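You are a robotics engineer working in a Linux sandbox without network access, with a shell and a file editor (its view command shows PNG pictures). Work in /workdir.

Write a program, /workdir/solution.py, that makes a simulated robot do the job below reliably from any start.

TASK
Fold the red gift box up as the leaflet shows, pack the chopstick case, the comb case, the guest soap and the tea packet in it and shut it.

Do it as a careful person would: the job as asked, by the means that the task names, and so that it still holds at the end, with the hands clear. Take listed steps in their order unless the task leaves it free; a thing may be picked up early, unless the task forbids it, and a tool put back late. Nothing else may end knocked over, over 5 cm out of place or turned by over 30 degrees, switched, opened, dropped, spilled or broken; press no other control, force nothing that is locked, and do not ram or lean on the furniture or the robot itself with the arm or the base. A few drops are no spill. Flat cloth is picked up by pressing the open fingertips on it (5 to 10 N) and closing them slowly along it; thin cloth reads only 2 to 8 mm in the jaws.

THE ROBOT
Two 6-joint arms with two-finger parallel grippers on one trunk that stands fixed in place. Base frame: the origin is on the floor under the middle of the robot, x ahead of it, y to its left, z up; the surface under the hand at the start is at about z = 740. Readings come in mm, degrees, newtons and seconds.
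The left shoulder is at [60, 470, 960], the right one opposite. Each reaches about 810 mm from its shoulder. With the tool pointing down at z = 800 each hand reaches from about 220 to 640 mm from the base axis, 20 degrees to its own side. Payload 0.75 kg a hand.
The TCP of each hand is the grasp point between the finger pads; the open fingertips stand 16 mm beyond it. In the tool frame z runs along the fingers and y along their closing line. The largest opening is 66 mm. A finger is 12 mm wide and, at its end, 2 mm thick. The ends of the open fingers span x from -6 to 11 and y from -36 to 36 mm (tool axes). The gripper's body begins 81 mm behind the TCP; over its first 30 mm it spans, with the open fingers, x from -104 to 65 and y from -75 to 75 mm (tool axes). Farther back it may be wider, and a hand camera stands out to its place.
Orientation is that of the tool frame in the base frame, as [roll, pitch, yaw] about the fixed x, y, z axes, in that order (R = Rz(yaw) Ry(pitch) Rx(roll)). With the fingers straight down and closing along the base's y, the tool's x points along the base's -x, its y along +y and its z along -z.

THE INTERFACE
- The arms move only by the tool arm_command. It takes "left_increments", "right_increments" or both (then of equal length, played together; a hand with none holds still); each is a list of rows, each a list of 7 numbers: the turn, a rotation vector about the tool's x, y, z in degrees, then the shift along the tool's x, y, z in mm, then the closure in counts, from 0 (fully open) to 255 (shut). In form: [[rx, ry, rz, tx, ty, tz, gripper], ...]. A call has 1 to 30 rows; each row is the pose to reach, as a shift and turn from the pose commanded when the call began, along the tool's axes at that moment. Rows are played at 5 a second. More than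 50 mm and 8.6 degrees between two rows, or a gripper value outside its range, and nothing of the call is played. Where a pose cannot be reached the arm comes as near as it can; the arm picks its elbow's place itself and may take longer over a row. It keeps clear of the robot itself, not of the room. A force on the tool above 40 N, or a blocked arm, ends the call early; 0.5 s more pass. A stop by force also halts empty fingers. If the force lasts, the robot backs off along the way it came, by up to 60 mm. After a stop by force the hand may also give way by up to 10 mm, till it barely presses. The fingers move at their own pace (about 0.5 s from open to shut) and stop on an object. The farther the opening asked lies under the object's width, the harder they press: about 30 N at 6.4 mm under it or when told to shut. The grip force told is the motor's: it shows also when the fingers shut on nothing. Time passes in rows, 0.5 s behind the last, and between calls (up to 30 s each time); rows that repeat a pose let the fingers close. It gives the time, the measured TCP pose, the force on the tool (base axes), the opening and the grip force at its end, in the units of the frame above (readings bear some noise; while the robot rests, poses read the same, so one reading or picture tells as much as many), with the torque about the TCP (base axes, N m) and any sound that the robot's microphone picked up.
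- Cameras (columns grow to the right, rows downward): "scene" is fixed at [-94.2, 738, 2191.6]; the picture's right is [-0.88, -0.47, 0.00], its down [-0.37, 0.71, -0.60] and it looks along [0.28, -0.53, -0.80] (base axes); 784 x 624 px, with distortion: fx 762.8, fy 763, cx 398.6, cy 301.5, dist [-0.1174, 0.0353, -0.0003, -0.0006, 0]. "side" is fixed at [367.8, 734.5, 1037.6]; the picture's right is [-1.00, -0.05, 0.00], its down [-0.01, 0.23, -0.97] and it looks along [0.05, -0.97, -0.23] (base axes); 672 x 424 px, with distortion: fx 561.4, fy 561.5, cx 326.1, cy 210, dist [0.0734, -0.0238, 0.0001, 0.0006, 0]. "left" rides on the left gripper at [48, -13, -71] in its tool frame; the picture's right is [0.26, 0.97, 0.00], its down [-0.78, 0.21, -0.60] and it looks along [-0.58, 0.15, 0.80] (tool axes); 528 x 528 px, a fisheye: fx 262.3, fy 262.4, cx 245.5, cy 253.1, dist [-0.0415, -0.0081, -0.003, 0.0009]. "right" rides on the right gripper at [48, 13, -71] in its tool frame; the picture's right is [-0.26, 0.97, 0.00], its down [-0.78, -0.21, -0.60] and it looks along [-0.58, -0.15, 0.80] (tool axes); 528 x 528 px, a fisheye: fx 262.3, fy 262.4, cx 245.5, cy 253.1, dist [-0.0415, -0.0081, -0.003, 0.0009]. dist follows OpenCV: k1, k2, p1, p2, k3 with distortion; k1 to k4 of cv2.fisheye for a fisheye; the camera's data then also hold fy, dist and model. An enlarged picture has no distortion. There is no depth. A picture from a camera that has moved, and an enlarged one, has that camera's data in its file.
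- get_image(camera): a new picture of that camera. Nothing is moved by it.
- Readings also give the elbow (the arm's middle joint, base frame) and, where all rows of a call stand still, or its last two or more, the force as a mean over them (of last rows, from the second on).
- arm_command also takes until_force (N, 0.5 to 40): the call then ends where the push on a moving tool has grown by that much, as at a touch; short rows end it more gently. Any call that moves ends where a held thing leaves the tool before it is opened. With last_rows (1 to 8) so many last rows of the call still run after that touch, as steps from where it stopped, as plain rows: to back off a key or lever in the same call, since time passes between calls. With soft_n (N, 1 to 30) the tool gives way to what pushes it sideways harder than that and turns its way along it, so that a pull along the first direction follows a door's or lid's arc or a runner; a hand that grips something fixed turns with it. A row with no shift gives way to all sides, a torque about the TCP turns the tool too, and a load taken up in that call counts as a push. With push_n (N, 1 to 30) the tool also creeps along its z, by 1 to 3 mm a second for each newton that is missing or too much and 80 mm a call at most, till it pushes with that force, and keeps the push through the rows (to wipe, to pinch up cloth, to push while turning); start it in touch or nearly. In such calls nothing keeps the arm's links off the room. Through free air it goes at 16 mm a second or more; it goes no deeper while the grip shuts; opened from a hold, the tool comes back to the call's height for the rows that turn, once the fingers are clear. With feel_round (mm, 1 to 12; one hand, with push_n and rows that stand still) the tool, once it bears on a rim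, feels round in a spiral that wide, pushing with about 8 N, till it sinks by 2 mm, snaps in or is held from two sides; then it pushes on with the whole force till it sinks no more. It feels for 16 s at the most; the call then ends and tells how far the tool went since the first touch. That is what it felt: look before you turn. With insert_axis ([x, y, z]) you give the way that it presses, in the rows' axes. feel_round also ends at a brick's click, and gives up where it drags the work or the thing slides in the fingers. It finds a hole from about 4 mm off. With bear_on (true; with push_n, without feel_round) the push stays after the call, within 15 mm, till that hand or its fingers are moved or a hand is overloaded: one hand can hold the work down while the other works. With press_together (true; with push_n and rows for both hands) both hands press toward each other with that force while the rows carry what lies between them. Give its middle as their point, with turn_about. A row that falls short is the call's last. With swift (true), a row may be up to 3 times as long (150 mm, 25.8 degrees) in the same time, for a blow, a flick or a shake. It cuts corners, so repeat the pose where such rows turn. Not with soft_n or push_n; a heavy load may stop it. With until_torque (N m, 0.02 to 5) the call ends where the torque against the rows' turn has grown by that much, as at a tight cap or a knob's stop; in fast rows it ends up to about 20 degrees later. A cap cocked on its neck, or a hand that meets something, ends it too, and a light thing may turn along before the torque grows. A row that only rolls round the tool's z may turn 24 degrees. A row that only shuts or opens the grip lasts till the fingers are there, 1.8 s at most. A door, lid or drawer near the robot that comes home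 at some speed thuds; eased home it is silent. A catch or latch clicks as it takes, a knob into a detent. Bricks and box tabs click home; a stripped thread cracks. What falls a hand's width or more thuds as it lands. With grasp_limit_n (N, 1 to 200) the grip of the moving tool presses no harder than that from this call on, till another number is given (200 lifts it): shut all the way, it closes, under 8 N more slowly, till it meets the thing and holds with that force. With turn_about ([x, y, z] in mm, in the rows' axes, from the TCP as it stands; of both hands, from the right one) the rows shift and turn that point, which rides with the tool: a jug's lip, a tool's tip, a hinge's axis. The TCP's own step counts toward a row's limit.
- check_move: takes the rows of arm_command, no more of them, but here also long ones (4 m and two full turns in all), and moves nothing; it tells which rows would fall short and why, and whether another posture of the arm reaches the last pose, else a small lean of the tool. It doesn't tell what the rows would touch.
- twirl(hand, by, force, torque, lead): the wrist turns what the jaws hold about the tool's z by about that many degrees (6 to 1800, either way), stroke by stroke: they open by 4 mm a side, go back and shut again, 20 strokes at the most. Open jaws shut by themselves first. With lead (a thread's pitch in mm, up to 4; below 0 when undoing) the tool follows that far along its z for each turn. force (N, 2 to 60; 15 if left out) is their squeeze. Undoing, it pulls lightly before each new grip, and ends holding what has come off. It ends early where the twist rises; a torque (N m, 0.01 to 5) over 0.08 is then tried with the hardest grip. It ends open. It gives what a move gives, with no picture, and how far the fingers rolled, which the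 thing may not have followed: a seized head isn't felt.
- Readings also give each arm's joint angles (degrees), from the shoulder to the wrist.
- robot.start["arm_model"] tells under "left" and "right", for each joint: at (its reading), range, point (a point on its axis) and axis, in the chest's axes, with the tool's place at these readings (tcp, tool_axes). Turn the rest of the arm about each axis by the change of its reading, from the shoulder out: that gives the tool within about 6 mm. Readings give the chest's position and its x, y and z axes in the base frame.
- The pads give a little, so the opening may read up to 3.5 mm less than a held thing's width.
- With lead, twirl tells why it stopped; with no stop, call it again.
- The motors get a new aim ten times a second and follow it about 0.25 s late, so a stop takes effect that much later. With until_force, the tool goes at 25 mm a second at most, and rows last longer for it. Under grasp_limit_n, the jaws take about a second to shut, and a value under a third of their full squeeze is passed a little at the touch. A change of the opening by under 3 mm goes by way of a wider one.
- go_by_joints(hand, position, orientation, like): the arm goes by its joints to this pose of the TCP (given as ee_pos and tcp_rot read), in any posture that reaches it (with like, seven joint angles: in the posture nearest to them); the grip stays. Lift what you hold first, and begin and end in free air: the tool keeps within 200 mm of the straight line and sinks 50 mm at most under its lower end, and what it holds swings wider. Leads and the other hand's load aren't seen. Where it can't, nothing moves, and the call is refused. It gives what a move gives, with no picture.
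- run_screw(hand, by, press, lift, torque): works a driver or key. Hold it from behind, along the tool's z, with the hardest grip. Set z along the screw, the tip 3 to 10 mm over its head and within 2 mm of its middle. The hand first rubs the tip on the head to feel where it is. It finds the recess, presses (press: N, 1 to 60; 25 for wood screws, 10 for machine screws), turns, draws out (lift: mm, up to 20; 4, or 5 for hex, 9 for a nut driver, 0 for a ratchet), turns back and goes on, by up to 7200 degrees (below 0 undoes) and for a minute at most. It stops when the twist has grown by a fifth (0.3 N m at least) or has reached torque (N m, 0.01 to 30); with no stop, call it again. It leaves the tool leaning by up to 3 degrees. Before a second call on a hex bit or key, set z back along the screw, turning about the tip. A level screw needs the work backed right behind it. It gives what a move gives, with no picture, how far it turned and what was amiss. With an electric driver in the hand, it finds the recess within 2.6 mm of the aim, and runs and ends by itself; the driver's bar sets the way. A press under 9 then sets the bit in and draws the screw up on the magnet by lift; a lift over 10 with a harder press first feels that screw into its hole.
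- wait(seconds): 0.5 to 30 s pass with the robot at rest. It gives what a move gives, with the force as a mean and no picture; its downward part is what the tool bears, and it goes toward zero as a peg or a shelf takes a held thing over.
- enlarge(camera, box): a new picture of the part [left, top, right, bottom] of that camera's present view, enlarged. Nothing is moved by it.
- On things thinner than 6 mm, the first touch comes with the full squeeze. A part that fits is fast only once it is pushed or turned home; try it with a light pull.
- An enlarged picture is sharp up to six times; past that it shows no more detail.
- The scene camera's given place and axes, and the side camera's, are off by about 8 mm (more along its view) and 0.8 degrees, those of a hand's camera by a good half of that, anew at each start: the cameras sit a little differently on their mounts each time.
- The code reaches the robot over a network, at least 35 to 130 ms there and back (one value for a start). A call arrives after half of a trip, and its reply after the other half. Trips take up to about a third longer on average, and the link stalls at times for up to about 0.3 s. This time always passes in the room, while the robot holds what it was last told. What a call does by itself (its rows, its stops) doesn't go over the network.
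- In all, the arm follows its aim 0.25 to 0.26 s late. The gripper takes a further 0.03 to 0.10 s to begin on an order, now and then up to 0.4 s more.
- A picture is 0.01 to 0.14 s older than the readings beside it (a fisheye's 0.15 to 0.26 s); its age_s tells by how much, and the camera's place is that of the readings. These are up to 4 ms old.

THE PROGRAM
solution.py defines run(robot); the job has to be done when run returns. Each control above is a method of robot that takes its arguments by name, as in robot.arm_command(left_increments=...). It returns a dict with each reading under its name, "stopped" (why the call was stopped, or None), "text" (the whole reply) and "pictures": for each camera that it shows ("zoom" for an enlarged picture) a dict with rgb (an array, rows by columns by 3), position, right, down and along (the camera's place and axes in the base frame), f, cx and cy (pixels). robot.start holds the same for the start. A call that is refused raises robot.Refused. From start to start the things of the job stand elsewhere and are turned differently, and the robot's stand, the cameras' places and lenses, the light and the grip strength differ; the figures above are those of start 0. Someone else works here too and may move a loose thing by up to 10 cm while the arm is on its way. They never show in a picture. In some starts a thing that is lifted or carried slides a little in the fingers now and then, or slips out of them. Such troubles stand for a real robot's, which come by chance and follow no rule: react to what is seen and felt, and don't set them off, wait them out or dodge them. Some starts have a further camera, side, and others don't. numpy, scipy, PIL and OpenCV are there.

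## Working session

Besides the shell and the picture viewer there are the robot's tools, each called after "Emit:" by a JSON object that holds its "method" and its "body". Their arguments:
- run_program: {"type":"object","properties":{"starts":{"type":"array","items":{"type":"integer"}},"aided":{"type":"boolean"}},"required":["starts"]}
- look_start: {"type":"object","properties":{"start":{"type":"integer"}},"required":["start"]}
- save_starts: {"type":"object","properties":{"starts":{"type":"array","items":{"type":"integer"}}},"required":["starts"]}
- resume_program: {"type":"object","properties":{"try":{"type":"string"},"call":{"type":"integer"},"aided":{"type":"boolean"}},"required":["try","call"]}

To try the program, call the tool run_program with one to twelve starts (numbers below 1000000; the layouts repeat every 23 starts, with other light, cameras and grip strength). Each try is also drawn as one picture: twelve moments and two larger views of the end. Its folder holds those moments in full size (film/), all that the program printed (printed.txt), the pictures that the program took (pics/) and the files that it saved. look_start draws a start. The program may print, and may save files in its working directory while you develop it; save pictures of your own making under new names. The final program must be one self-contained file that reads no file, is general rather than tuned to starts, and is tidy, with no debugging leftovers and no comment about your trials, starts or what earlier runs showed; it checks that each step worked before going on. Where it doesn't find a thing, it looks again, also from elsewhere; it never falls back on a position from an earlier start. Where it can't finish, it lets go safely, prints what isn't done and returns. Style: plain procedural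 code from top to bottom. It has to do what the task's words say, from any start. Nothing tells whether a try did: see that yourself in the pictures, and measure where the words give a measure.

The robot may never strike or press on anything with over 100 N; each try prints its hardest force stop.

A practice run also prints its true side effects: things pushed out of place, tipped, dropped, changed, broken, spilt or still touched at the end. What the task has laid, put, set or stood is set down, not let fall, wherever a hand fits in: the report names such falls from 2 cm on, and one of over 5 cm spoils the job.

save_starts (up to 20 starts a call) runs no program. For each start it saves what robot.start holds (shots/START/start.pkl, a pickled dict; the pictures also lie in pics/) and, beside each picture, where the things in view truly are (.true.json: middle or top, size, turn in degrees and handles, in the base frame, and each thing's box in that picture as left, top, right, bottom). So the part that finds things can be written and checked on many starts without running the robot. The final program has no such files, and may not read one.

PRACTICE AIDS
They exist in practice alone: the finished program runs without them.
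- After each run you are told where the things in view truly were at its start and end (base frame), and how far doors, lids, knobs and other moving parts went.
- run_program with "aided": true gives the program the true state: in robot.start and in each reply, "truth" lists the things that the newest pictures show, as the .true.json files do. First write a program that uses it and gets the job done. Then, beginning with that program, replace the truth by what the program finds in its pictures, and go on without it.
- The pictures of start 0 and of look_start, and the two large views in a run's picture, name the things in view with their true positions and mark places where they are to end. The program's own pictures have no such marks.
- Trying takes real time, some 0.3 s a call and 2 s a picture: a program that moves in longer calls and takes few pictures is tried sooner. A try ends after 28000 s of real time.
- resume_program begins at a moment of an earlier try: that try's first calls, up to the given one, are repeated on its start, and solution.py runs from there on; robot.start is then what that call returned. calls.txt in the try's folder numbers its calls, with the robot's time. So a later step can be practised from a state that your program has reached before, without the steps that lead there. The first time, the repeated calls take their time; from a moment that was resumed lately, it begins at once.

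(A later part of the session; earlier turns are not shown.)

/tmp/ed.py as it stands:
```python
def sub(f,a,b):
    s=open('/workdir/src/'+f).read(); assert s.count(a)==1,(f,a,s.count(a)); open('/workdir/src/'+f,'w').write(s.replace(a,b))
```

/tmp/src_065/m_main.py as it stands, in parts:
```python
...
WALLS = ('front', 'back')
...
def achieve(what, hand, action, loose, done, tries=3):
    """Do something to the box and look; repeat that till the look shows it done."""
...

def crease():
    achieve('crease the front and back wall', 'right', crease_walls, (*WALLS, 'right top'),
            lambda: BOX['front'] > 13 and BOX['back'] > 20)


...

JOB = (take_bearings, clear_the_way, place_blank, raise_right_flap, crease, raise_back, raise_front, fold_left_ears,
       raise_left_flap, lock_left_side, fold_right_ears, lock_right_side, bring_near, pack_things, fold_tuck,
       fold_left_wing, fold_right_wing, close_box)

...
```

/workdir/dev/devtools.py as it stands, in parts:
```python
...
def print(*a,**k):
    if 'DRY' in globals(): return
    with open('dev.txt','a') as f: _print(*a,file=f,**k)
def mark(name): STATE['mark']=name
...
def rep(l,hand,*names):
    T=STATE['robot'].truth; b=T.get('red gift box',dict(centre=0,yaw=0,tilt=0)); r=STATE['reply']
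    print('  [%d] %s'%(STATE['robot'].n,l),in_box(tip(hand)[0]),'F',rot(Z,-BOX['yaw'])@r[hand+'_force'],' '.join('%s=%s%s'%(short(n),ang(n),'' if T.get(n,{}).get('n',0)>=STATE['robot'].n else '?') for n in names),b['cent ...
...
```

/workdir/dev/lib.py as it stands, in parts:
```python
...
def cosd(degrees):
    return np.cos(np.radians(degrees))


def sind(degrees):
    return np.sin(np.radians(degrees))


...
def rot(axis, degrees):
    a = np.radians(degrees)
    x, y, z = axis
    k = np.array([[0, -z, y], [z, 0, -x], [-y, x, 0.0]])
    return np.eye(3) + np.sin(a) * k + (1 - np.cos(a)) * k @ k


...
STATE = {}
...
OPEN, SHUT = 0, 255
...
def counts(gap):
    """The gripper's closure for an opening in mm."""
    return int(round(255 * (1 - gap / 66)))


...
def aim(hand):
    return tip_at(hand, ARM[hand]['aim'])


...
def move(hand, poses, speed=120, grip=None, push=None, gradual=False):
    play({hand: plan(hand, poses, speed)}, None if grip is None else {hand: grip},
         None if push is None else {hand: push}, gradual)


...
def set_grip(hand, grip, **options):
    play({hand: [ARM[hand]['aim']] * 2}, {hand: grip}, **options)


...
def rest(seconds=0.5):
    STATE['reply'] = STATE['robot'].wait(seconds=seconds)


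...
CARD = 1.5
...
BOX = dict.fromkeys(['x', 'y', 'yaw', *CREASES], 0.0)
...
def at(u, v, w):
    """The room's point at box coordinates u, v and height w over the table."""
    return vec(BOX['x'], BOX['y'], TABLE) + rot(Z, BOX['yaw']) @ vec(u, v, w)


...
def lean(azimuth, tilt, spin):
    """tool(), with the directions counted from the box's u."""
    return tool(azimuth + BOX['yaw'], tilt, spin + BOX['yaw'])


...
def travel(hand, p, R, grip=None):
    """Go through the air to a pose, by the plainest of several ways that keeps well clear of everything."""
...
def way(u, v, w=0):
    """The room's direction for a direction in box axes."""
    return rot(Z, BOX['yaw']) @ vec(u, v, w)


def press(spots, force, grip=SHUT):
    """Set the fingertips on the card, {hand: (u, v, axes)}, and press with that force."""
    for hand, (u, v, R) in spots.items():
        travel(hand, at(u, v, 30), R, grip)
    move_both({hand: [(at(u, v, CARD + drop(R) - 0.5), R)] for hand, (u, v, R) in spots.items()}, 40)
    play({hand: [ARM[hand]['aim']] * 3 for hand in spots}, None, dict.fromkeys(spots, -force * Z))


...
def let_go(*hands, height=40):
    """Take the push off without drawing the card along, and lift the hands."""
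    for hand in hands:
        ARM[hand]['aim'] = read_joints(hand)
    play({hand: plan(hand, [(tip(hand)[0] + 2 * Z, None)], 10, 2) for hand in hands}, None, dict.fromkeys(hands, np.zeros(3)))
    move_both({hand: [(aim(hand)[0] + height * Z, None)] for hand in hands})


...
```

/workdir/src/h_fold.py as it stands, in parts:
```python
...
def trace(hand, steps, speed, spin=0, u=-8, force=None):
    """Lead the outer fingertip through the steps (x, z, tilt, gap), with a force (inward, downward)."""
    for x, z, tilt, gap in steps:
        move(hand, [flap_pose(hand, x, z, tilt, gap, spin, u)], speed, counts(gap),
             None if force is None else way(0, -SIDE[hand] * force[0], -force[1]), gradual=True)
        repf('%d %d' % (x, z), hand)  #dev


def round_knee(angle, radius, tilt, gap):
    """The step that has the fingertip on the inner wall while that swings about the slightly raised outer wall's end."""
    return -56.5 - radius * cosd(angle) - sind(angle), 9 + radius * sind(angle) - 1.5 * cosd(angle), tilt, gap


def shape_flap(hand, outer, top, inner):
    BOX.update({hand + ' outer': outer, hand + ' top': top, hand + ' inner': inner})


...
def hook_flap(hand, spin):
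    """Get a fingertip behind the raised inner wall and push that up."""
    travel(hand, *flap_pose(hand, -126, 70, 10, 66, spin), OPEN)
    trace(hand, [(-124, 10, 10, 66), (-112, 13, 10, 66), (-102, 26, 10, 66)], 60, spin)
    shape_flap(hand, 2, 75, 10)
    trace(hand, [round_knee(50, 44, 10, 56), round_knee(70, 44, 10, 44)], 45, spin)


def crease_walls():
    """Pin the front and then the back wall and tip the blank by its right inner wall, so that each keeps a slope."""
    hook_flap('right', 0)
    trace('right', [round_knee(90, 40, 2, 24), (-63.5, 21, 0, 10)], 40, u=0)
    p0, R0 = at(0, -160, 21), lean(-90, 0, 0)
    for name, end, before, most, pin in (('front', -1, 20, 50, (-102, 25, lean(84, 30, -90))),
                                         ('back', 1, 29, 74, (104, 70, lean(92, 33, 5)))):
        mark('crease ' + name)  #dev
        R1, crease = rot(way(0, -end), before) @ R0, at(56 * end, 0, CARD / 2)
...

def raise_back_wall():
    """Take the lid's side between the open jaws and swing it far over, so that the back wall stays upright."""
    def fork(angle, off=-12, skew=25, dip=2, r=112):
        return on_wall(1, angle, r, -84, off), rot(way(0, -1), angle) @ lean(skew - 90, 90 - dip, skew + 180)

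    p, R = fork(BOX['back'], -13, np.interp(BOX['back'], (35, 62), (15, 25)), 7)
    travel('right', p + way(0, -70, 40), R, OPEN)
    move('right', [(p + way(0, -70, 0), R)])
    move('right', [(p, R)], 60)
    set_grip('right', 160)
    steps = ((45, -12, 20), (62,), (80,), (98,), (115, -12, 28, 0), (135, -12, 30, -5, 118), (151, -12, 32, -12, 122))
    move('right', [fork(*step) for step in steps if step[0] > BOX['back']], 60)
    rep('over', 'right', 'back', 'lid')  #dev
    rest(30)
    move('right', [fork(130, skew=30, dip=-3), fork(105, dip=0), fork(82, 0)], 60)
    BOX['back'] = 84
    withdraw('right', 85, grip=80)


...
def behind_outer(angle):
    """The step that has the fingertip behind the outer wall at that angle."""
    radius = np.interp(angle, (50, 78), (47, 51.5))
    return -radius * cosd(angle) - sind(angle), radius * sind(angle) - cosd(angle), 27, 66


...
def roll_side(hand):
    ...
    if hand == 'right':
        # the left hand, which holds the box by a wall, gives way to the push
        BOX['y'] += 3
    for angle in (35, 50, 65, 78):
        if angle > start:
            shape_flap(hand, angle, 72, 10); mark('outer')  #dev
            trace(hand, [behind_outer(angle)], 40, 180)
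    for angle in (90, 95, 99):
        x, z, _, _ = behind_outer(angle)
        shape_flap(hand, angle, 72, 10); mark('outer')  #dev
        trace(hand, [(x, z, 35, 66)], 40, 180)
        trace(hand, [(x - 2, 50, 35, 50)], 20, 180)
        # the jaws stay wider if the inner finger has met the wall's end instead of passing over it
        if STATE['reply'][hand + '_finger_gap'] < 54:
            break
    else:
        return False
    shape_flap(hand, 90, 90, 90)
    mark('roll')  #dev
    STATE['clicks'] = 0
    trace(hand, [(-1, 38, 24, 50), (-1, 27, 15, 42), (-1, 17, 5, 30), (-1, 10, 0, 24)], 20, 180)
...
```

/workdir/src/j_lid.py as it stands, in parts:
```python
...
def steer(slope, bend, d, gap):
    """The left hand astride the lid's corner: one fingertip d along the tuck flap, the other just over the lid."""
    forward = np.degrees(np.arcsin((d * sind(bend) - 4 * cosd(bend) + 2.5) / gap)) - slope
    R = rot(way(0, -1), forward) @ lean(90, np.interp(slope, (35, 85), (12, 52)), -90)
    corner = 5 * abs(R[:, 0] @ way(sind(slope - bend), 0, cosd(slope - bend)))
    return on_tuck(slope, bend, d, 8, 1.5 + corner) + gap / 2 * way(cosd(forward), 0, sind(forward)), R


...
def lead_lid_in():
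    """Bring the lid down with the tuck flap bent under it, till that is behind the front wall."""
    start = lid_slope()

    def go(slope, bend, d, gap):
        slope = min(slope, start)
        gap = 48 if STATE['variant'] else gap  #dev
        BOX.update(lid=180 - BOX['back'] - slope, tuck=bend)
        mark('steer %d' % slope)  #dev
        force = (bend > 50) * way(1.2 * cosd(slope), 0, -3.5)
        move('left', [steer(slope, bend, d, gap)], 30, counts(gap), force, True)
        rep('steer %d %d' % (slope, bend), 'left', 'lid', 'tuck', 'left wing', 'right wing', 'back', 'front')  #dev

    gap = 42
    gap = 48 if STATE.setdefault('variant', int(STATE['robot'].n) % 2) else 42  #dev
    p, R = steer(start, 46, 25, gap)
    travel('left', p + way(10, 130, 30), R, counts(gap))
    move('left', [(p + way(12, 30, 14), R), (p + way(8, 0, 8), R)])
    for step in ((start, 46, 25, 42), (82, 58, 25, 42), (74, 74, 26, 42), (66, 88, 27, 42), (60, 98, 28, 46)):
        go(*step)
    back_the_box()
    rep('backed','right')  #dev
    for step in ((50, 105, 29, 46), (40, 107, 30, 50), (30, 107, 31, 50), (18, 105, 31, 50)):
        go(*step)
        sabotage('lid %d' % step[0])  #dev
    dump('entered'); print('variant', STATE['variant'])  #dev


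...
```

```bash
cd /workdir && cat > /tmp/e3.py <<'EOF'
exec(open('/tmp/ed.py').read())
s=open('/workdir/src/h_fold.py').read()
a=s.index('def crease_walls():'); b=s.index('def raise_back_wall():')
s=s[:a]+'''def crease_wall(name):
    """Pin the front or back wall and tip the blank by its right inner wall, so that the pinned wall keeps a slope."""
    end, before, most, pin = {'front': (-1, 20, 50, (-102, 25, lean(84, 30, -90))),
                              'back': (1, 29, 74, (104, 70, lean(92, 33, 5)))}[name]
    p, R, crease = at(0, -160, 21), rot(way(0, -end), before) @ lean(-90, 0, 0), at(56 * end, 0, CARD / 2)
    free = 0.535 * (most - 8.5)

    def tip_through(first, last):
        turns = [rot(way(0, end), angle) for angle in np.linspace(first, last, 6)[1:]]
        move('right', [(crease + Q @ (p - crease), Q @ R) for Q in turns], 50)
        rep('tip %d' % last, 'right', name, 'right outer', 'right top', 'right inner')  #dev

    hook_flap('right', 0)
    trace('right', [round_knee(90, 40, 2, 24), (-63.5, 21, 0, 10)], 40, u=0)
    mark('crease ' + name)  #dev
    move('right', [(p, R)], 60)
    set_grip('right', SHUT)
    let_go('left')
    press({'left': pin}, 14)
    tip_through(0, most)
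    rest(2)
    tip_through(most, free)
    let_go('left', height=30)
    move('left', [(aim('left')[0] + way(0, 130, 90), None)])
    tip_through(free, 0)
    BOX[name] = free
    press({'left': (0, 158, lean(88, 40, -90))}, 22, OPEN)
    set_grip('right', counts(30))
    move('right', [(p + way(-15 * end, -25, 30), None), (p + way(-30 * end, -30, 75), None)], 60)
    shape_flap('right', 2, 32, 10)


'''+s[b:]
open('/workdir/src/h_fold.py','w').write(s)
sub('m_main.py','''def crease():
    achieve('crease the front and back wall', 'right', crease_walls, (*WALLS, 'right top'),
            lambda: BOX['front'] > 13 and BOX['back'] > 20)
''','''def crease_front():
    achieve('crease the front wall', 'right', lambda: crease_wall('front'), ('front', 'right top'), lambda: BOX['front'] > 13)


def crease_back():
    achieve('crease the back wall', 'right', lambda: crease_wall('back'), (*WALLS, 'right top'), lambda: BOX['back'] > 20)
''')
sub('m_main.py','''raise_right_flap, crease, raise_back, raise_front, fold_left_ears,
       raise_left_flap, lock_left_side, fold_right_ears, lock_right_side, bring_near, pack_things, fold_tuck,
       fold_left_wing, fold_right_wing, close_box)''','''raise_right_flap, crease_front, crease_back, raise_back, raise_front,
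       fold_left_ears, raise_left_flap, lock_left_side, fold_right_ears, lock_right_side, bring_near, pack_things,
       fold_tuck, fold_left_wing, fold_right_wing, close_box)''')
sub('h_fold.py','''    radius = np.interp(angle, (50, 78), (47, 51.5))
    return -radius * cosd(angle) - sind(angle), radius * sind(angle) - cosd(angle), 27, 66
''','''    radius, tilt = np.interp(angle, (50, 78), (47, 51.5)), np.interp(angle, (50, 78), (27, 31))
    return -radius * cosd(angle) - sind(angle), radius * sind(angle) - cosd(angle), tilt, 66
''')
sub('h_fold.py','''        x, z, _, _ = behind_outer(angle)
        shape_flap(hand, angle, 72, 10); mark('outer')  #dev
        trace(hand, [(x, z, 35, 66)], 40, 180)
        trace(hand, [(x - 2, 50, 35, 50)], 20, 180)
''','''        x, z, tilt, gap = behind_outer(angle)
        shape_flap(hand, angle, 72, 10); mark('outer')  #dev
        trace(hand, [(x, z, tilt, gap)], 40, 180)
        trace(hand, [(x - 1, 50, tilt, 50)], 20, 180)
''')
sub('j_lid.py','''        gap = 48 if STATE['variant'] else gap  #dev
''','')
sub('j_lid.py','''    gap = 42
    gap = 48 if STATE.setdefault('variant', int(STATE['robot'].n) % 2) else 42  #dev
    p, R = steer(start, 46, 25, gap)
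    travel('left', p + way(10, 130, 30), R, counts(gap))
''','''    p, R = steer(start, 46, 25, 42)
    travel('left', p + way(10, 130, 30), R, counts(42))
''')
sub('j_lid.py',"; print('variant', STATE['variant'])","")
EOF
python3 /tmp/e3.py; python3 build.py dev/y2.py; python3 dry.py 14 | grep -E "crease|outer|roll|Error|error|ok" | cut -c1-200; sed -n '/CHECKPOINT crease/,/CHECKPOINT raise_back/p' runs/066_start100/dev.txt | cut -c1-200 | tail -9
```

```text
dry ok, time 959 cpu 15
crease_front 
crease front Lrail/plate:15  !! right PITCH 24 STEP 19
crease_back 
crease back   !! right SH 60 PITCH 20 STEP 27  !! left SH 60
outer   !! right SPIN 163
roll Lrail/Rrail:8  !! right SPIN 160
  [207] -63 21 [   0.7 -159.6   20.2] F [1.7 0.6 3.5] Router=2.7 Rtop=65.9 Rinner=13.3 [374.0, -92.0, 741.0] -2.0 0 gap 9.2
  [216] tip 50 [ -35.6 -158.9   57. ] F [ 4.6  5.3 -4.5] front=49.5 Router=8.4 Rtop=65.3 Rinner=16.0 [355.0, -91.0, 784.0] -2.0 50 gap 1.0
  [218] tip 22 [ -11.8 -159.4   40.3] F [-4.9 -3.6  0.7] front=22.3 Router=7.4 Rtop=65.3 Rinner=16.8 [370.0, -92.0, 762.0] -2.0 22 gap 1.0
  [222] tip 0 [  -0.7 -160.6   21.5] F [-6.6 -5.   1.8] front=22.1? Router=6.9 Rtop=66.2 Rinner=16.4 [374.0, -93.0, 741.0] -2.0 0 gap 1.0
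  [234] tip 74 [  61.6 -162.2   62.7] F [-13.1  -7.1   4.3] back=73.1 Router=5.8 Rtop=70.7 Rinner=12.6 [415.0, -96.0, 795.0] -1.0 74 gap 0.9
  [236] tip 35 [  21.9 -162.7   49.1] F [ 8.  4. -3.] back=34.6 Router=5.8 Rtop=69.2 Rinner=14.5 [385.0, -96.0, 773.0] -1.0 35 gap 0.9
  [240] tip 0 [  -0.6 -160.9   20.4] F [1.2 0.8 2.7] back=34.7? Router=6.0 Rtop=68.0 Rinner=15.8 [377.0, -94.0, 741.0] -3.0 0 gap 0.9
[249 376s] look right n419/442 [376.3 -91.7  -2.4] err [2.  1.1 0.6] front 22/22 back 31/30 Rtop 35/?
CHECKPOINT raise_back 249
```

Emit:
{"method": "run_program", "body": {"starts": [98,108,111,115,117,119,120,122,126,128,133,137], "aided": true}}

```text
start 98: the program ran to its end; ended at 1214 s after 656 calls; force stops 0; side effects: none; picture: runs/067_start98/film.png
truly, at the start (base frame, mm): red gift box middle [325.0, -95.0, 741.0], turned -87.0 degrees; chopstick case middle [380.0, 207.0, 748.0], turned 61.0 degrees; red gift box inside top [329.0, -95.0, 742.0], turned -87.0 degrees; comb case middle [463.0, -514.0, 748.0], turned -70.0 degrees; guest soap middle [544.0, 100.0, 749.0], turned -96.0 degrees; tea packet middle [552.0, -351.0, 749.0], turned 0.0 degrees; red gift box left outer wall middle [318.0, 34.0, 741.0], turned to 0.0 degrees (shut 90.0, open 0.0); red gift box left wall top middle [316.0, 65.0, 741.0], turned to 0.0 degrees (shut 90.0, open 0.0); red gift box left back ear middle [401.0, 32.0, 741.0], turned to 0.0 degrees (shut 90.0, open 0.0); red gift box left inner wall middle [314.0, 95.0, 741.0], turned to 0.0 degrees (shut 90.0, open 0.0); red gift box left front ear middle [235.0, 23.0, 741.0], turned to -0.0 degrees (shut 90.0, open 0.0); red gift box left lid wing middle [488.0, 28.0, 741.0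], turned to 0.0 degrees (shut 90.0, open 0.0); red gift box back wall middle [409.0, -90.0, 741.0], turned to -0.0 degrees (shut 90.0, open 0.0); red gift box front wall middle [241.0, -100.0, 741.0], turned to 0.0 degrees (shut 90.0, open 0.0); red gift box right inner wall middle [335.0, -285.0, 741.0], turned to 0.0 degrees (shut 90.0, open 0.0); red gift box right wall top middle [334.0, -255.0, 741.0], turned to 0.0 degrees (shut 90.0, open 0.0)
truly, at the end (base frame, mm): red gift box middle [343.0, -29.0, 741.0], turned -89.0 degrees; chopstick case middle [330.0, -30.0, 768.0], turned 91.0 degrees; red gift box inside top [347.0, -29.0, 742.0], turned -89.0 degrees; comb case middle [343.0, -28.0, 750.0], turned 1.0 degrees; guest soap middle [341.0, 28.0, 751.0], turned 2.0 degrees; tea packet middle [343.0, -83.0, 751.0], turned -179.0 degrees; knurled post middle [325.0, 345.0, 780.0], turned 90.0 degrees; knurled post middle [415.0, 345.0, 780.0], turned 90.0 degrees; red gift box left wall top middle [341.0, 70.0, 798.0], turned to 91.1 degrees (shut 90.0, open 0.0); red gift box right wall top middle [345.0, -128.0, 798.0], turned to 89.7 degrees (shut 90.0, open 0.0); red gift box left outer wall middle [341.0, 72.0, 770.0], turned to 89.5 degrees (shut 90.0, open 0.0); red gift box left lid wing middle [346.0, 64.0, 774.0], turned to 88.1 degrees (shut 90.0, open 0.0); red gift box right outer wall middle [345.0, -130.0, 770.0], turned to 89.5 degrees (shut 90.0, open 0.0); red gift box left back ear middle [374.0, 70.0, 770.0], turned to 89.5 degrees (shut 90.0, open 0.0); red gift box left inner wall middle [341.0, 67.0, 770.0], turned to 89.0 degrees (shut 90.0, open 0.0); red gift box right lid wing middle [349.0, -122.0, 774.0], turned to 88.6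 degrees (shut 90.0, open 0.0)
truly, parts that move: red gift box left outer wall turns from 90 (shut) to 0 (open) degrees: 0 at the start, -0.1 to 90.7 on the way, 89.5 at the end; red gift box left wall top turns from 90 (shut) to 0 (open) degrees: 0 at the start, -1 to 129.2 on the way, 91.1 at the end; red gift box left back ear turns from 90 (shut) to 0 (open) degrees: 0 at the start, -12 to 147.8 on the way, 89.5 at the end; red gift box left inner wall turns from 90 (shut) to 0 (open) degrees: 0 at the start, 0 to 106.2 on the way, 89 at the end; red gift box left front ear turns from 90 (shut) to 0 (open) degrees: -0 at the start, -9.4 to 149.1 on the way, 89.5 at the end; red gift box left lid wing turns from 90 (shut) to 0 (open) degrees: 0 at the start, -13.2 to 145.8 on the way, 88.1 at the end; red gift box back wall turns from 90 (shut) to 0 (open) degrees: -0 at the start, -0.8 to 85.8 on the way, 85.7 at the end; red gift box front wall turns from 90 (shut) to 0 (open) degrees: 0 at the start, 0 to 145.3 on the way, 85.6 at the end
DONE 1214 cpu 37

start 108: the program ran to its end; ended at 1227 s after 701 calls; force stops 0; side effects: none; picture: runs/067_start108/film.png
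truly, at the start (base frame, mm): red gift box middle [351.0, -118.0, 741.0], turned -98.0 degrees; chopstick case middle [579.0, 137.0, 748.0], turned -126.0 degrees; red gift box inside top [355.0, -119.0, 742.0], turned -98.0 degrees; comb case middle [437.0, -411.0, 748.0], turned 9.0 degrees; guest soap middle [293.0, 176.0, 749.0], turned 155.0 degrees; tea packet middle [473.0, -508.0, 749.0], turned 62.0 degrees; red gift box left wall top middle [374.0, 40.0, 741.0], turned to 0.0 degrees (shut 90.0, open 0.0); red gift box left outer wall middle [370.0, 10.0, 741.0], turned to 0.0 degrees (shut 90.0, open 0.0); red gift box left inner wall middle [379.0, 70.0, 741.0], turned to 0.0 degrees (shut 90.0, open 0.0); red gift box left front ear middle [287.0, 16.0, 741.0], turned to -0.0 degrees (shut 90.0, open 0.0); red gift box left back ear middle [451.0, -9.0, 741.0], turned to 0.0 degrees (shut 90.0, open 0.0); red gift box right outer wall middle [332.0, -246.0, 741.0], turned to 0.0 degrees (shut 90.0, open 0.0); red gift box right wall top middle [327.0, -277.0, 741.0], turned to 0.0 degrees (shut 90.0, open 0.0); red gift box right inner wall middle [323.0, -307.0, 741.0], turned to 0.0 degrees (shut 90.0, open 0.0); red gift box front wall middle [268.0, -106.0, 741.0], turned to 0.0 degrees (shut 90.0, open 0.0); red gift box right back ear middle [415.0, -252.0, 741.0], turned to 0.0 degrees (shut 90.0, open 0.0)
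truly, at the end (base frame, mm): red gift box middle [341.0, -30.0, 741.0], turned -89.0 degrees; chopstick case middle [328.0, -28.0, 768.0], turned -90.0 degrees; red gift box inside top [345.0, -29.0, 742.0], turned -89.0 degrees; comb case middle [341.0, -27.0, 750.0], turned -179.0 degrees; guest soap middle [341.0, 29.0, 751.0], turned -180.0 degrees; tea packet middle [339.0, -82.0, 751.0], turned -179.0 degrees; knurled post middle [325.0, 345.0, 780.0], turned 90.0 degrees; knurled post middle [415.0, 345.0, 780.0], turned 90.0 degrees; red gift box left wall top middle [340.0, 69.0, 798.0], turned to 91.1 degrees (shut 90.0, open 0.0); red gift box right wall top middle [342.0, -128.0, 798.0], turned to 90.9 degrees (shut 90.0, open 0.0); red gift box left outer wall middle [340.0, 72.0, 770.0], turned to 89.5 degrees (shut 90.0, open 0.0); red gift box right outer wall middle [342.0, -131.0, 770.0], turned to 89.5 degrees (shut 90.0, open 0.0); red gift box left lid wing middle [344.0, 64.0, 774.0], turned to 88.1 degrees (shut 90.0, open 0.0); red gift box left back ear middle [373.0, 69.0, 770.0], turned to 89.5 degrees (shut 90.0, open 0.0); red gift box right lid wing middle [346.0, -122.0, 774.0], turned to 88.6 degrees (shut 90.0, open 0.0); red gift box right back ear middle [375.0, -128.0, 770.0], turned to 89.5 degrees (shut 90.0, open 0.0)
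truly, parts that move: red gift box left wall top turns from 90 (shut) to 0 (open) degrees: 0 at the start, -1.5 to 129.3 on the way, 91.1 at the end; red gift box left outer wall turns from 90 (shut) to 0 (open) degrees: 0 at the start, -0.2 to 90.9 on the way, 89.5 at the end; red gift box left inner wall turns from 90 (shut) to 0 (open) degrees: 0 at the start, 0 to 106.9 on the way, 88.9 at the end; red gift box left front ear turns from 90 (shut) to 0 (open) degrees: -0 at the start, -9.4 to 147.6 on the way, 89.5 at the end; red gift box left back ear turns from 90 (shut) to 0 (open) degrees: 0 at the start, -9.3 to 148.4 on the way, 89.5 at the end; red gift box right outer wall turns from 90 (shut) to 0 (open) degrees: 0 at the start, 0 to 90.4 on the way, 89.5 at the end; red gift box right wall top turns from 90 (shut) to 0 (open) degrees: 0 at the start, 0 to 124.3 on the way, 90.9 at the end; red gift box right inner wall turns from 90 (shut) to 0 (open) degrees: 0 at the start, 0 to 107.3 on the way, 88.7 at the end
DONE 1227 cpu 37

start 111: the program ran to its end; ended at 1264 s after 687 calls; force stops 0; side effects: none; picture: runs/067_start111/film.png
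truly, at the start (base frame, mm): red gift box middle [340.0, -159.0, 741.0], turned -112.0 degrees; chopstick case middle [463.0, 164.0, 748.0], turned -68.0 degrees; red gift box inside top [344.0, -161.0, 742.0], turned -112.0 degrees; comb case middle [558.0, -307.0, 750.0], turned 17.0 degrees; guest soap middle [601.0, 106.0, 749.0], turned 36.0 degrees; tea packet middle [585.0, -427.0, 749.0], turned -54.0 degrees; red gift box left front ear middle [308.0, -15.0, 741.0], turned to -0.0 degrees (shut 90.0, open 0.0); red gift box left wall top middle [399.0, -10.0, 741.0], turned to -0.0 degrees (shut 90.0, open 0.0); red gift box left inner wall middle [410.0, 18.0, 741.0], turned to -0.0 degrees (shut 90.0, open 0.0); red gift box left outer wall middle [388.0, -39.0, 741.0], turned to -0.0 degrees (shut 90.0, open 0.0); red gift box right back ear middle [372.0, -304.0, 741.0], turned to 0.0 degrees (shut 90.0, open 0.0); red gift box right wall top middle [281.0, -309.0, 741.0], turned to -0.0 degrees (shut 90.0, open 0.0); red gift box right inner wall middle [270.0, -337.0, 741.0], turned to -0.0 degrees (shut 90.0, open 0.0); red gift box left back ear middle [462.0, -76.0, 741.0], turned to 0.0 degrees (shut 90.0, open 0.0); red gift box right outer wall middle [292.0, -280.0, 741.0], turned to 0.0 degrees (shut 90.0, open 0.0); red gift box right lid wing middle [456.0, -328.0, 741.0], turned to 0.0 degrees (shut 90.0, open 0.0)
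truly, at the end (base frame, mm): red gift box middle [320.0, -37.0, 741.0], turned -82.0 degrees; chopstick case middle [306.0, -36.0, 768.0], turned -81.0 degrees; red gift box inside top [324.0, -36.0, 742.0], turned -82.0 degrees; comb case middle [320.0, -35.0, 750.0], turned -173.0 degrees; guest soap middle [305.0, 22.0, 751.0], turned 7.0 degrees; tea packet middle [327.0, -90.0, 751.0], turned 8.0 degrees; knurled post middle [325.0, 345.0, 780.0], turned 90.0 degrees; red gift box left lid wing middle [304.0, 74.0, 806.0], turned to -21.7 degrees (shut 90.0, open 0.0); red gift box right wall top middle [334.0, -135.0, 798.0], turned to 92.1 degrees (shut 90.0, open 0.0); knurled post middle [415.0, 345.0, 780.0], turned 90.0 degrees; red gift box left wall top middle [306.0, 61.0, 798.0], turned to 93.6 degrees (shut 90.0, open 0.0); red gift box right lid wing middle [333.0, -129.0, 777.0], turned to 88.8 degrees (shut 90.0, open 0.0); red gift box right outer wall middle [334.0, -137.0, 770.0], turned to 89.5 degrees (shut 90.0, open 0.0); red gift box right front ear middle [300.0, -139.0, 770.0], turned to 89.5 degrees (shut 90.0, open 0.0); red gift box left back ear middle [337.0, 65.0, 768.0], turned to 89.5 degrees (shut 90.0, open 0.0); red gift box left outer wall middle [306.0, 63.0, 770.0], turned to 89.5 degrees (shut 90.0, open 0.0)
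truly, parts that move: red gift box left front ear turns from 90 (shut) to 0 (open) degrees: -0 at the start, -6.4 to 149.2 on the way, 89.4 at the end; red gift box left wall top turns from 90 (shut) to 0 (open) degrees: -0 at the start, -0.8 to 128.5 on the way, 93.6 at the end; red gift box left inner wall turns from 90 (shut) to 0 (open) degrees: -0 at the start, -0 to 103.8 on the way, 85.7 at the end; red gift box left outer wall turns from 90 (shut) to 0 (open) degrees: -0 at the start, -0.1 to 90.8 on the way, 89.5 at the end; red gift box right back ear turns from 90 (shut) to 0 (open) degrees: 0 at the start, -1.2 to 140.7 on the way, 89.5 at the end; red gift box right wall top turns from 90 (shut) to 0 (open) degrees: -0 at the start, -0 to 123.7 on the way, 92.1 at the end; red gift box right inner wall turns from 90 (shut) to 0 (open) degrees: -0 at the start, -0 to 90.7 on the way, 87.2 at the end; red gift box left back ear turns from 90 (shut) to 0 (open) degrees: 0 at the start, -11.7 to 150.1 on the way, 89.5 at the end
DONE 1264 cpu 37

start 115: the program ran to its end; ended at 1261 s after 684 calls; force stops 0; side effects: none; picture: runs/067_start115/film.png
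truly, at the start (base frame, mm): red gift box middle [388.0, -198.0, 741.0], turned -109.0 degrees; chopstick case middle [323.0, 181.0, 748.0], turned -43.0 degrees; red gift box inside top [392.0, -199.0, 742.0], turned -109.0 degrees; comb case middle [441.0, -465.0, 748.0], turned -15.0 degrees; guest soap middle [525.0, 72.0, 749.0], turned 24.0 degrees; tea packet middle [553.0, -480.0, 749.0], turned -177.0 degrees; red gift box right inner wall middle [326.0, -378.0, 741.0], turned to 0.0 degrees (shut 90.0, open 0.0); red gift box right wall top middle [336.0, -349.0, 741.0], turned to 0.0 degrees (shut 90.0, open 0.0); red gift box right outer wall middle [346.0, -320.0, 741.0], turned to 0.0 degrees (shut 90.0, open 0.0); red gift box right back ear middle [427.0, -341.0, 741.0], turned to 0.0 degrees (shut 90.0, open 0.0); red gift box right front ear middle [270.0, -287.0, 741.0], turned to -0.0 degrees (shut 90.0, open 0.0); red gift box left front ear middle [350.0, -55.0, 741.0], turned to -0.0 degrees (shut 90.0, open 0.0); red gift box left inner wall middle [450.0, -18.0, 741.0], turned to 0.0 degrees (shut 90.0, open 0.0); red gift box left wall top middle [440.0, -46.0, 741.0], turned to 0.0 degrees (shut 90.0, open 0.0); red gift box left outer wall middle [430.0, -75.0, 741.0], turned to 0.0 degrees (shut 90.0, open 0.0); red gift box right lid wing middle [512.0, -361.0, 741.0], turned to 0.0 degrees (shut 90.0, open 0.0)
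truly, at the end (base frame, mm): red gift box middle [343.0, -39.0, 741.0], turned -89.0 degrees; chopstick case middle [332.0, -41.0, 768.0], turned 91.0 degrees; red gift box inside top [347.0, -39.0, 742.0], turned -89.0 degrees; comb case middle [346.0, -35.0, 750.0], turned 1.0 degrees; guest soap middle [343.0, 17.0, 751.0], turned -1.0 degrees; tea packet middle [340.0, -92.0, 751.0], turned -180.0 degrees; knurled post middle [325.0, 295.0, 780.0], turned 90.0 degrees; knurled post middle [415.0, 295.0, 780.0], turned 90.0 degrees; red gift box left wall top middle [340.0, 60.0, 798.0], turned to 92.8 degrees (shut 90.0, open 0.0); red gift box right wall top middle [345.0, -138.0, 798.0], turned to 90.9 degrees (shut 90.0, open 0.0); offer board middle [542.0, 310.0, 815.0], turned -90.0 degrees; red gift box left outer wall middle [340.0, 62.0, 770.0], turned to 89.5 degrees (shut 90.0, open 0.0); red gift box left back ear middle [374.0, 61.0, 770.0], turned to 89.5 degrees (shut 90.0, open 0.0); red gift box left lid wing middle [345.0, 54.0, 774.0], turned to 88.2 degrees (shut 90.0, open 0.0); red gift box right outer wall middle [345.0, -140.0, 770.0], turned to 89.5 degrees (shut 90.0, open 0.0); red gift box left inner wall middle [340.0, 57.0, 770.0], turned to 87.3 degrees (shut 90.0, open 0.0)
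truly, parts that move: red gift box right inner wall turns from 90 (shut) to 0 (open) degrees: 0 at the start, 0 to 105.8 on the way, 88.5 at the end; red gift box right wall top turns from 90 (shut) to 0 (open) degrees: 0 at the start, 0 to 121.1 on the way, 90.9 at the end; red gift box right outer wall turns from 90 (shut) to 0 (open) degrees: 0 at the start, -0.1 to 90.2 on the way, 89.5 at the end; red gift box right back ear turns from 90 (shut) to 0 (open) degrees: 0 at the start, -1.2 to 148.1 on the way, 89.5 at the end; red gift box right front ear turns from 90 (shut) to 0 (open) degrees: -0 at the start, -7.1 to 146.1 on the way, 89.4 at the end; red gift box left front ear turns from 90 (shut) to 0 (open) degrees: -0 at the start, -7.1 to 147.7 on the way, 89.5 at the end; red gift box left inner wall turns from 90 (shut) to 0 (open) degrees: 0 at the start, 0 to 107.5 on the way, 87.3 at the end; red gift box left wall top turns from 90 (shut) to 0 (open) degrees: 0 at the start, -1.5 to 120.5 on the way, 92.8 at the end
DONE 1261 cpu 37

start 117: the program ran to its end; ended at 1188 s after 668 calls; force stops 0; side effects: none; picture: runs/067_start117/film.png
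truly, at the start (base frame, mm): red gift box middle [402.0, -102.0, 741.0], turned -127.0 degrees; chopstick case middle [324.0, 193.0, 748.0], turned 54.0 degrees; red gift box inside top [405.0, -105.0, 742.0], turned -127.0 degrees; comb case middle [300.0, -528.0, 748.0], turned -64.0 degrees; guest soap middle [502.0, 108.0, 751.0], turned 73.0 degrees; tea packet middle [413.0, -440.0, 749.0], turned -32.0 degrees; red gift box right lid wing middle [469.0, -295.0, 741.0], turned to 0.0 degrees (shut 90.0, open 0.0); red gift box right back ear middle [394.0, -250.0, 741.0], turned to -0.0 degrees (shut 90.0, open 0.0); red gift box lid middle [536.0, -203.0, 741.0], turned to 0.0 degrees (shut 90.0, open 0.0); red gift box right inner wall middle [287.0, -255.0, 741.0], turned to -0.0 degrees (shut 90.0, open 0.0); red gift box right wall top middle [306.0, -230.0, 741.0], turned to -0.0 degrees (shut 90.0, open 0.0); red gift box tuck flap middle [600.0, -252.0, 741.0], turned to 0.0 degrees (shut 90.0, open 0.0); red gift box right outer wall middle [324.0, -206.0, 741.0], turned to -0.0 degrees (shut 90.0, open 0.0); red gift box front wall middle [335.0, -52.0, 741.0], turned to 0.0 degrees (shut 90.0, open 0.0); red gift box back wall middle [470.0, -153.0, 741.0], turned to -0.0 degrees (shut 90.0, open 0.0); red gift box left front ear middle [410.0, 46.0, 741.0], turned to -0.0 degrees (shut 90.0, open 0.0)
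truly, at the end (base frame, mm): red gift box middle [330.0, -31.0, 741.0], turned -86.0 degrees; chopstick case middle [317.0, -34.0, 768.0], turned 94.0 degrees; red gift box inside top [334.0, -31.0, 742.0], turned -86.0 degrees; comb case middle [330.0, -35.0, 750.0], turned 8.0 degrees; guest soap middle [326.0, 25.0, 751.0], turned 3.0 degrees; tea packet middle [335.0, -86.0, 751.0], turned 9.0 degrees; knurled post middle [325.0, 295.0, 780.0], turned 90.0 degrees; knurled post middle [415.0, 295.0, 780.0], turned 90.0 degrees; red gift box left lid wing middle [321.0, 81.0, 806.0], turned to -21.6 degrees (shut 90.0, open 0.0); red gift box left wall top middle [323.0, 68.0, 798.0], turned to 93.7 degrees (shut 90.0, open 0.0); red gift box right wall top middle [337.0, -129.0, 798.0], turned to 91.9 degrees (shut 90.0, open 0.0); offer board middle [542.0, 310.0, 815.0], turned -90.0 degrees; red gift box left outer wall middle [323.0, 70.0, 770.0], turned to 89.5 degrees (shut 90.0, open 0.0); red gift box right lid wing middle [336.0, -124.0, 777.0], turned to 88.6 degrees (shut 90.0, open 0.0); red gift box left back ear middle [354.0, 70.0, 768.0], turned to 89.5 degrees (shut 90.0, open 0.0); red gift box right outer wall middle [338.0, -132.0, 770.0], turned to 89.5 degrees (shut 90.0, open 0.0)
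truly, parts that move: red gift box right lid wing turns from 90 (shut) to 0 (open) degrees: 0 at the start, 0 to 147.8 on the way, 88.6 at the end; red gift box right back ear turns from 90 (shut) to 0 (open) degrees: -0 at the start, -1.2 to 143.3 on the way, 89.5 at the end; red gift box lid turns from 90 (shut) to 0 (open) degrees: 0 at the start, -2.8 to 89.5 on the way, 89.5 at the end; red gift box right inner wall turns from 90 (shut) to 0 (open) degrees: -0 at the start, -0 to 102.7 on the way, 87.6 at the end; red gift box right wall top turns from 90 (shut) to 0 (open) degrees: -0 at the start, -0 to 126.7 on the way, 91.9 at the end; red gift box tuck flap turns from 90 (shut) to 0 (open) degrees: 0 at the start, 0 to 113.9 on the way, 89.7 at the end; red gift box right outer wall turns from 90 (shut) to 0 (open) degrees: -0 at the start, -0 to 90.4 on the way, 89.5 at the end; red gift box front wall turns from 90 (shut) to 0 (open) degrees: 0 at the start, 0 to 145.5 on the way, 85.7 at the end
DONE 1188 cpu 35

start 119: the program ran to its end; ended at 1298 s after 701 calls; force stops 0; side effects: none; picture: runs/067_start119/film.png
truly, at the start (base frame, mm): red gift box middle [374.0, -106.0, 741.0], turned -63.0 degrees; chopstick case middle [261.0, 217.0, 748.0], turned -87.0 degrees; red gift box inside top [378.0, -104.0, 742.0], turned -63.0 degrees; comb case middle [298.0, -530.0, 748.0], turned 37.0 degrees; guest soap middle [610.0, 84.0, 750.0], turned -140.0 degrees; tea packet middle [474.0, -404.0, 749.0], turned 13.0 degrees; red gift box left back ear middle [392.0, 42.0, 741.0], turned to 0.0 degrees (shut 90.0, open 0.0); red gift box left wall top middle [301.0, 37.0, 741.0], turned to 0.0 degrees (shut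 90.0, open 0.0); red gift box left outer wall middle [315.0, 10.0, 741.0], turned to 0.0 degrees (shut 90.0, open 0.0); red gift box left inner wall middle [288.0, 64.0, 741.0], turned to 0.0 degrees (shut 90.0, open 0.0); red gift box left lid wing middle [474.0, 73.0, 741.0], turned to 0.0 degrees (shut 90.0, open 0.0); red gift box left front ear middle [245.0, -34.0, 741.0], turned to -0.0 degrees (shut 90.0, open 0.0); red gift box back wall middle [450.0, -67.0, 741.0], turned to -0.0 degrees (shut 90.0, open 0.0); red gift box right front ear middle [357.0, -253.0, 741.0], turned to -0.0 degrees (shut 90.0, open 0.0); red gift box lid middle [524.0, -29.0, 741.0], turned to -0.0 degrees (shut 90.0, open 0.0); red gift box front wall middle [300.0, -144.0, 741.0], turned to 0.0 degrees (shut 90.0, open 0.0)
truly, at the end (base frame, mm): red gift box middle [342.0, -32.0, 741.0], turned -90.0 degrees; chopstick case middle [333.0, -33.0, 768.0], turned 90.0 degrees; red gift box inside top [346.0, -32.0, 742.0], turned -90.0 degrees; comb case middle [344.0, -29.0, 750.0], turned 180.0 degrees; guest soap middle [346.0, 27.0, 751.0], turned 172.0 degrees; tea packet middle [341.0, -84.0, 751.0], turned 180.0 degrees; knurled post middle [325.0, 345.0, 780.0], turned 90.0 degrees; knurled post middle [415.0, 345.0, 780.0], turned 90.0 degrees; red gift box left wall top middle [342.0, 67.0, 798.0], turned to 91.9 degrees (shut 90.0, open 0.0); red gift box right wall top middle [342.0, -131.0, 798.0], turned to 90.9 degrees (shut 90.0, open 0.0); red gift box left outer wall middle [342.0, 69.0, 770.0], turned to 89.5 degrees (shut 90.0, open 0.0); red gift box right outer wall middle [342.0, -133.0, 770.0], turned to 89.5 degrees (shut 90.0, open 0.0); red gift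 box left lid wing middle [346.0, 61.0, 775.0], turned to 89.3 degrees (shut 90.0, open 0.0); red gift box right lid wing middle [346.0, -125.0, 775.0], turned to 88.7 degrees (shut 90.0, open 0.0); red gift box left back ear middle [375.0, 67.0, 769.0], turned to 89.5 degrees (shut 90.0, open 0.0); red gift box right back ear middle [376.0, -131.0, 769.0], turned to 89.5 degrees (shut 90.0, open 0.0)
truly, parts that move: red gift box left back ear turns from 90 (shut) to 0 (open) degrees: 0 at the start, -12.5 to 145.3 on the way, 89.5 at the end; red gift box left wall top turns from 90 (shut) to 0 (open) degrees: 0 at the start, -1.4 to 124.5 on the way, 91.9 at the end; red gift box left outer wall turns from 90 (shut) to 0 (open) degrees: 0 at the start, -0.1 to 90.5 on the way, 89.5 at the end; red gift box left inner wall turns from 90 (shut) to 0 (open) degrees: 0 at the start, 0 to 107.1 on the way, 88.1 at the end; red gift box left lid wing turns from 90 (shut) to 0 (open) degrees: 0 at the start, -14.4 to 150.2 on the way, 89.3 at the end; red gift box left front ear turns from 90 (shut) to 0 (open) degrees: -0 at the start, -13.5 to 148.9 on the way, 89.5 at the end; red gift box back wall turns from 90 (shut) to 0 (open) degrees: -0 at the start, -0.8 to 86.4 on the way, 86.4 at the end; red gift box right front ear turns from 90 (shut) to 0 (open) degrees: -0 at the start, -13.5 to 149.4 on the way, 89.5 at the end
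DONE 1298 cpu 36

start 120: the program ran to its end; ended at 1269 s after 691 calls; force stops 1, the hardest at 40 N; side effects: none; picture: runs/067_start120/film.png
truly, at the start (base frame, mm): red gift box middle [363.0, -113.0, 741.0], turned -100.0 degrees; chopstick case middle [397.0, 193.0, 748.0], turned -157.0 degrees; red gift box inside top [367.0, -114.0, 742.0], turned -100.0 degrees; comb case middle [296.0, -409.0, 748.0], turned 105.0 degrees; guest soap middle [406.0, 285.0, 749.0], turned -149.0 degrees; tea packet middle [441.0, -380.0, 749.0], turned 24.0 degrees; red gift box right back ear middle [424.0, -248.0, 741.0], turned to 0.0 degrees (shut 90.0, open 0.0); red gift box right outer wall middle [341.0, -241.0, 741.0], turned to 0.0 degrees (shut 90.0, open 0.0); red gift box right wall top middle [336.0, -271.0, 741.0], turned to 0.0 degrees (shut 90.0, open 0.0); red gift box right inner wall middle [331.0, -301.0, 741.0], turned to 0.0 degrees (shut 90.0, open 0.0); red gift box right lid wing middle [511.0, -254.0, 741.0], turned to 0.0 degrees (shut 90.0, open 0.0); red gift box left inner wall middle [395.0, 75.0, 741.0], turned to 0.0 degrees (shut 90.0, open 0.0); red gift box left wall top middle [390.0, 45.0, 741.0], turned to 0.0 degrees (shut 90.0, open 0.0); red gift box left front ear middle [302.0, 22.0, 741.0], turned to -0.0 degrees (shut 90.0, open 0.0); red gift box right front ear middle [261.0, -220.0, 741.0], turned to -0.0 degrees (shut 90.0, open 0.0); red gift box back wall middle [446.0, -127.0, 741.0], turned to -0.0 degrees (shut 90.0, open 0.0)
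truly, at the end (base frame, mm): red gift box middle [339.0, -32.0, 741.0], turned -91.0 degrees; chopstick case middle [326.0, -31.0, 768.0], turned 90.0 degrees; red gift box inside top [343.0, -32.0, 742.0], turned -91.0 degrees; comb case middle [341.0, -27.0, 750.0], turned 179.0 degrees; knurled post middle [325.0, 345.0, 780.0], turned 90.0 degrees; knurled post middle [415.0, 345.0, 780.0], turned 90.0 degrees; red gift box left wall top middle [340.0, 67.0, 798.0], turned to 91.9 degrees (shut 90.0, open 0.0); red gift box right wall top middle [338.0, -131.0, 798.0], turned to 90.1 degrees (shut 90.0, open 0.0); red gift box left outer wall middle [340.0, 69.0, 770.0], turned to 89.5 degrees (shut 90.0, open 0.0); red gift box left lid wing middle [342.0, 61.0, 775.0], turned to 88.2 degrees (shut 90.0, open 0.0); red gift box right outer wall middle [338.0, -133.0, 770.0], turned to 89.5 degrees (shut 90.0, open 0.0); red gift box left inner wall middle [340.0, 64.0, 770.0], turned to 88.2 degrees (shut 90.0, open 0.0); red gift box left back ear middle [372.0, 66.0, 769.0], turned to 89.5 degrees (shut 90.0, open 0.0); red gift box right lid wing middle [340.0, -125.0, 775.0], turned to 88.8 degrees (shut 90.0, open 0.0); red gift box right back ear middle [370.0, -131.0, 769.0], turned to 89.5 degrees (shut 90.0, open 0.0); red gift box left front ear middle [308.0, 67.0, 768.0], turned to 89.5 degrees (shut 90.0, open 0.0)
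truly, parts that move: red gift box right back ear turns from 90 (shut) to 0 (open) degrees: 0 at the start, -1.2 to 142.5 on the way, 89.5 at the end; red gift box right outer wall turns from 90 (shut) to 0 (open) degrees: 0 at the start, 0 to 90.8 on the way, 89.5 at the end; red gift box right wall top turns from 90 (shut) to 0 (open) degrees: 0 at the start, 0 to 122.8 on the way, 90.1 at the end; red gift box right inner wall turns from 90 (shut) to 0 (open) degrees: 0 at the start, 0 to 104.3 on the way, 89.4 at the end; red gift box right lid wing turns from 90 (shut) to 0 (open) degrees: 0 at the start, 0 to 149.3 on the way, 88.8 at the end; red gift box left inner wall turns from 90 (shut) to 0 (open) degrees: 0 at the start, 0 to 99.3 on the way, 88.2 at the end; red gift box left wall top turns from 90 (shut) to 0 (open) degrees: 0 at the start, -1.4 to 125.4 on the way, 91.9 at the end; red gift box left front ear turns from 90 (shut) to 0 (open) degrees: -0 at the start, -7.1 to 146.1 on the way, 89.5 at the end
DONE 1269 cpu 38

start 122: the program ran to its end; ended at 1174 s after 656 calls; force stops 0; side effects: none; picture: runs/067_start122/film.png
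truly, at the start (base frame, mm): red gift box middle [345.0, -85.0, 741.0], turned -60.0 degrees; chopstick case middle [396.0, 224.0, 748.0], turned -7.0 degrees; red gift box inside top [348.0, -83.0, 742.0], turned -60.0 degrees; comb case middle [282.0, -401.0, 748.0], turned 115.0 degrees; guest soap middle [518.0, 134.0, 750.0], turned -48.0 degrees; tea packet middle [459.0, -384.0, 749.0], turned -99.0 degrees; red gift box right front ear middle [335.0, -233.0, 741.0], turned to -0.0 degrees (shut 90.0, open 0.0); red gift box right wall top middle [426.0, -224.0, 741.0], turned to -0.0 degrees (shut 90.0, open 0.0); red gift box right outer wall middle [410.0, -197.0, 741.0], turned to -0.0 degrees (shut 90.0, open 0.0); red gift box right inner wall middle [441.0, -250.0, 741.0], turned to -0.0 degrees (shut 90.0, open 0.0); red gift box right back ear middle [479.0, -150.0, 741.0], turned to -0.0 degrees (shut 90.0, open 0.0); red gift box left back ear middle [354.0, 63.0, 741.0], turned to 0.0 degrees (shut 90.0, open 0.0); red gift box front wall middle [272.0, -128.0, 741.0], turned to 0.0 degrees (shut 90.0, open 0.0); red gift box left outer wall middle [279.0, 26.0, 741.0], turned to 0.0 degrees (shut 90.0, open 0.0); red gift box back wall middle [418.0, -43.0, 741.0], turned to -0.0 degrees (shut 90.0, open 0.0); red gift box left wall top middle [264.0, 53.0, 741.0], turned to -0.0 degrees (shut 90.0, open 0.0)
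truly, at the end (base frame, mm): red gift box middle [354.0, -23.0, 741.0], turned -93.0 degrees; chopstick case middle [340.0, -26.0, 768.0], turned -94.0 degrees; red gift box inside top [358.0, -24.0, 742.0], turned -93.0 degrees; comb case middle [354.0, -24.0, 750.0], turned -3.0 degrees; guest soap middle [352.0, 28.0, 751.0], turned 176.0 degrees; tea packet middle [347.0, -75.0, 751.0], turned -3.0 degrees; red gift box left lid wing middle [403.0, 67.0, 856.0], turned to 88.5 degrees (shut 90.0, open 0.0); red gift box tuck flap middle [406.0, -26.0, 925.0], turned to 50.5 degrees (shut 90.0, open 0.0); red gift box lid middle [420.0, -27.0, 853.0], turned to -0.8 degrees (shut 90.0, open 0.0); red gift box left wall top middle [359.0, 75.0, 798.0], turned to 90.5 degrees (shut 90.0, open 0.0); red gift box left back ear middle [392.0, 73.0, 770.0], turned to 89.5 degrees (shut 90.0, open 0.0); red gift box left outer wall middle [359.0, 77.0, 770.0], turned to 89.5 degrees (shut 90.0, open 0.0); red gift box left inner wall middle [359.0, 73.0, 770.0], turned to 90.0 degrees (shut 90.0, open 0.0); red gift box left front ear middle [327.0, 77.0, 769.0], turned to 89.5 degrees (shut 90.0, open 0.0); red gift box right lid wing middle [394.0, -119.0, 856.0], turned to 88.4 degrees (shut 90.0, open 0.0); red gift box back wall middle [412.0, -26.0, 770.0], turned to 85.6 degrees (shut 90.0, open 0.0)
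truly, parts that move: red gift box right front ear turns from 90 (shut) to 0 (open) degrees: -0 at the start, -10.4 to 142.5 on the way, 89.5 at the end; red gift box right wall top turns from 90 (shut) to 0 (open) degrees: -0 at the start, -0 to 123.8 on the way, 91.1 at the end; red gift box right outer wall turns from 90 (shut) to 0 (open) degrees: -0 at the start, -0.1 to 90.4 on the way, 89.5 at the end; red gift box right inner wall turns from 90 (shut) to 0 (open) degrees: -0 at the start, -0 to 90.6 on the way, 88.8 at the end; red gift box right back ear turns from 90 (shut) to 0 (open) degrees: -0 at the start, -1.2 to 134.7 on the way, 89.5 at the end; red gift box left back ear turns from 90 (shut) to 0 (open) degrees: 0 at the start, -11.6 to 145.2 on the way, 89.5 at the end; red gift box front wall turns from 90 (shut) to 0 (open) degrees: 0 at the start, 0 to 145.8 on the way, 88.4 at the end; red gift box left outer wall turns from 90 (shut) to 0 (open) degrees: 0 at the start, -0.1 to 91 on the way, 89.5 at the end
FAILED in close_box 652 Failed('the left hand cannot reach [425. -18. 917.]')

start 126: the program ran to its end; ended at 1124 s after 635 calls; force stops 0; side effects: none; picture: runs/067_start126/film.png
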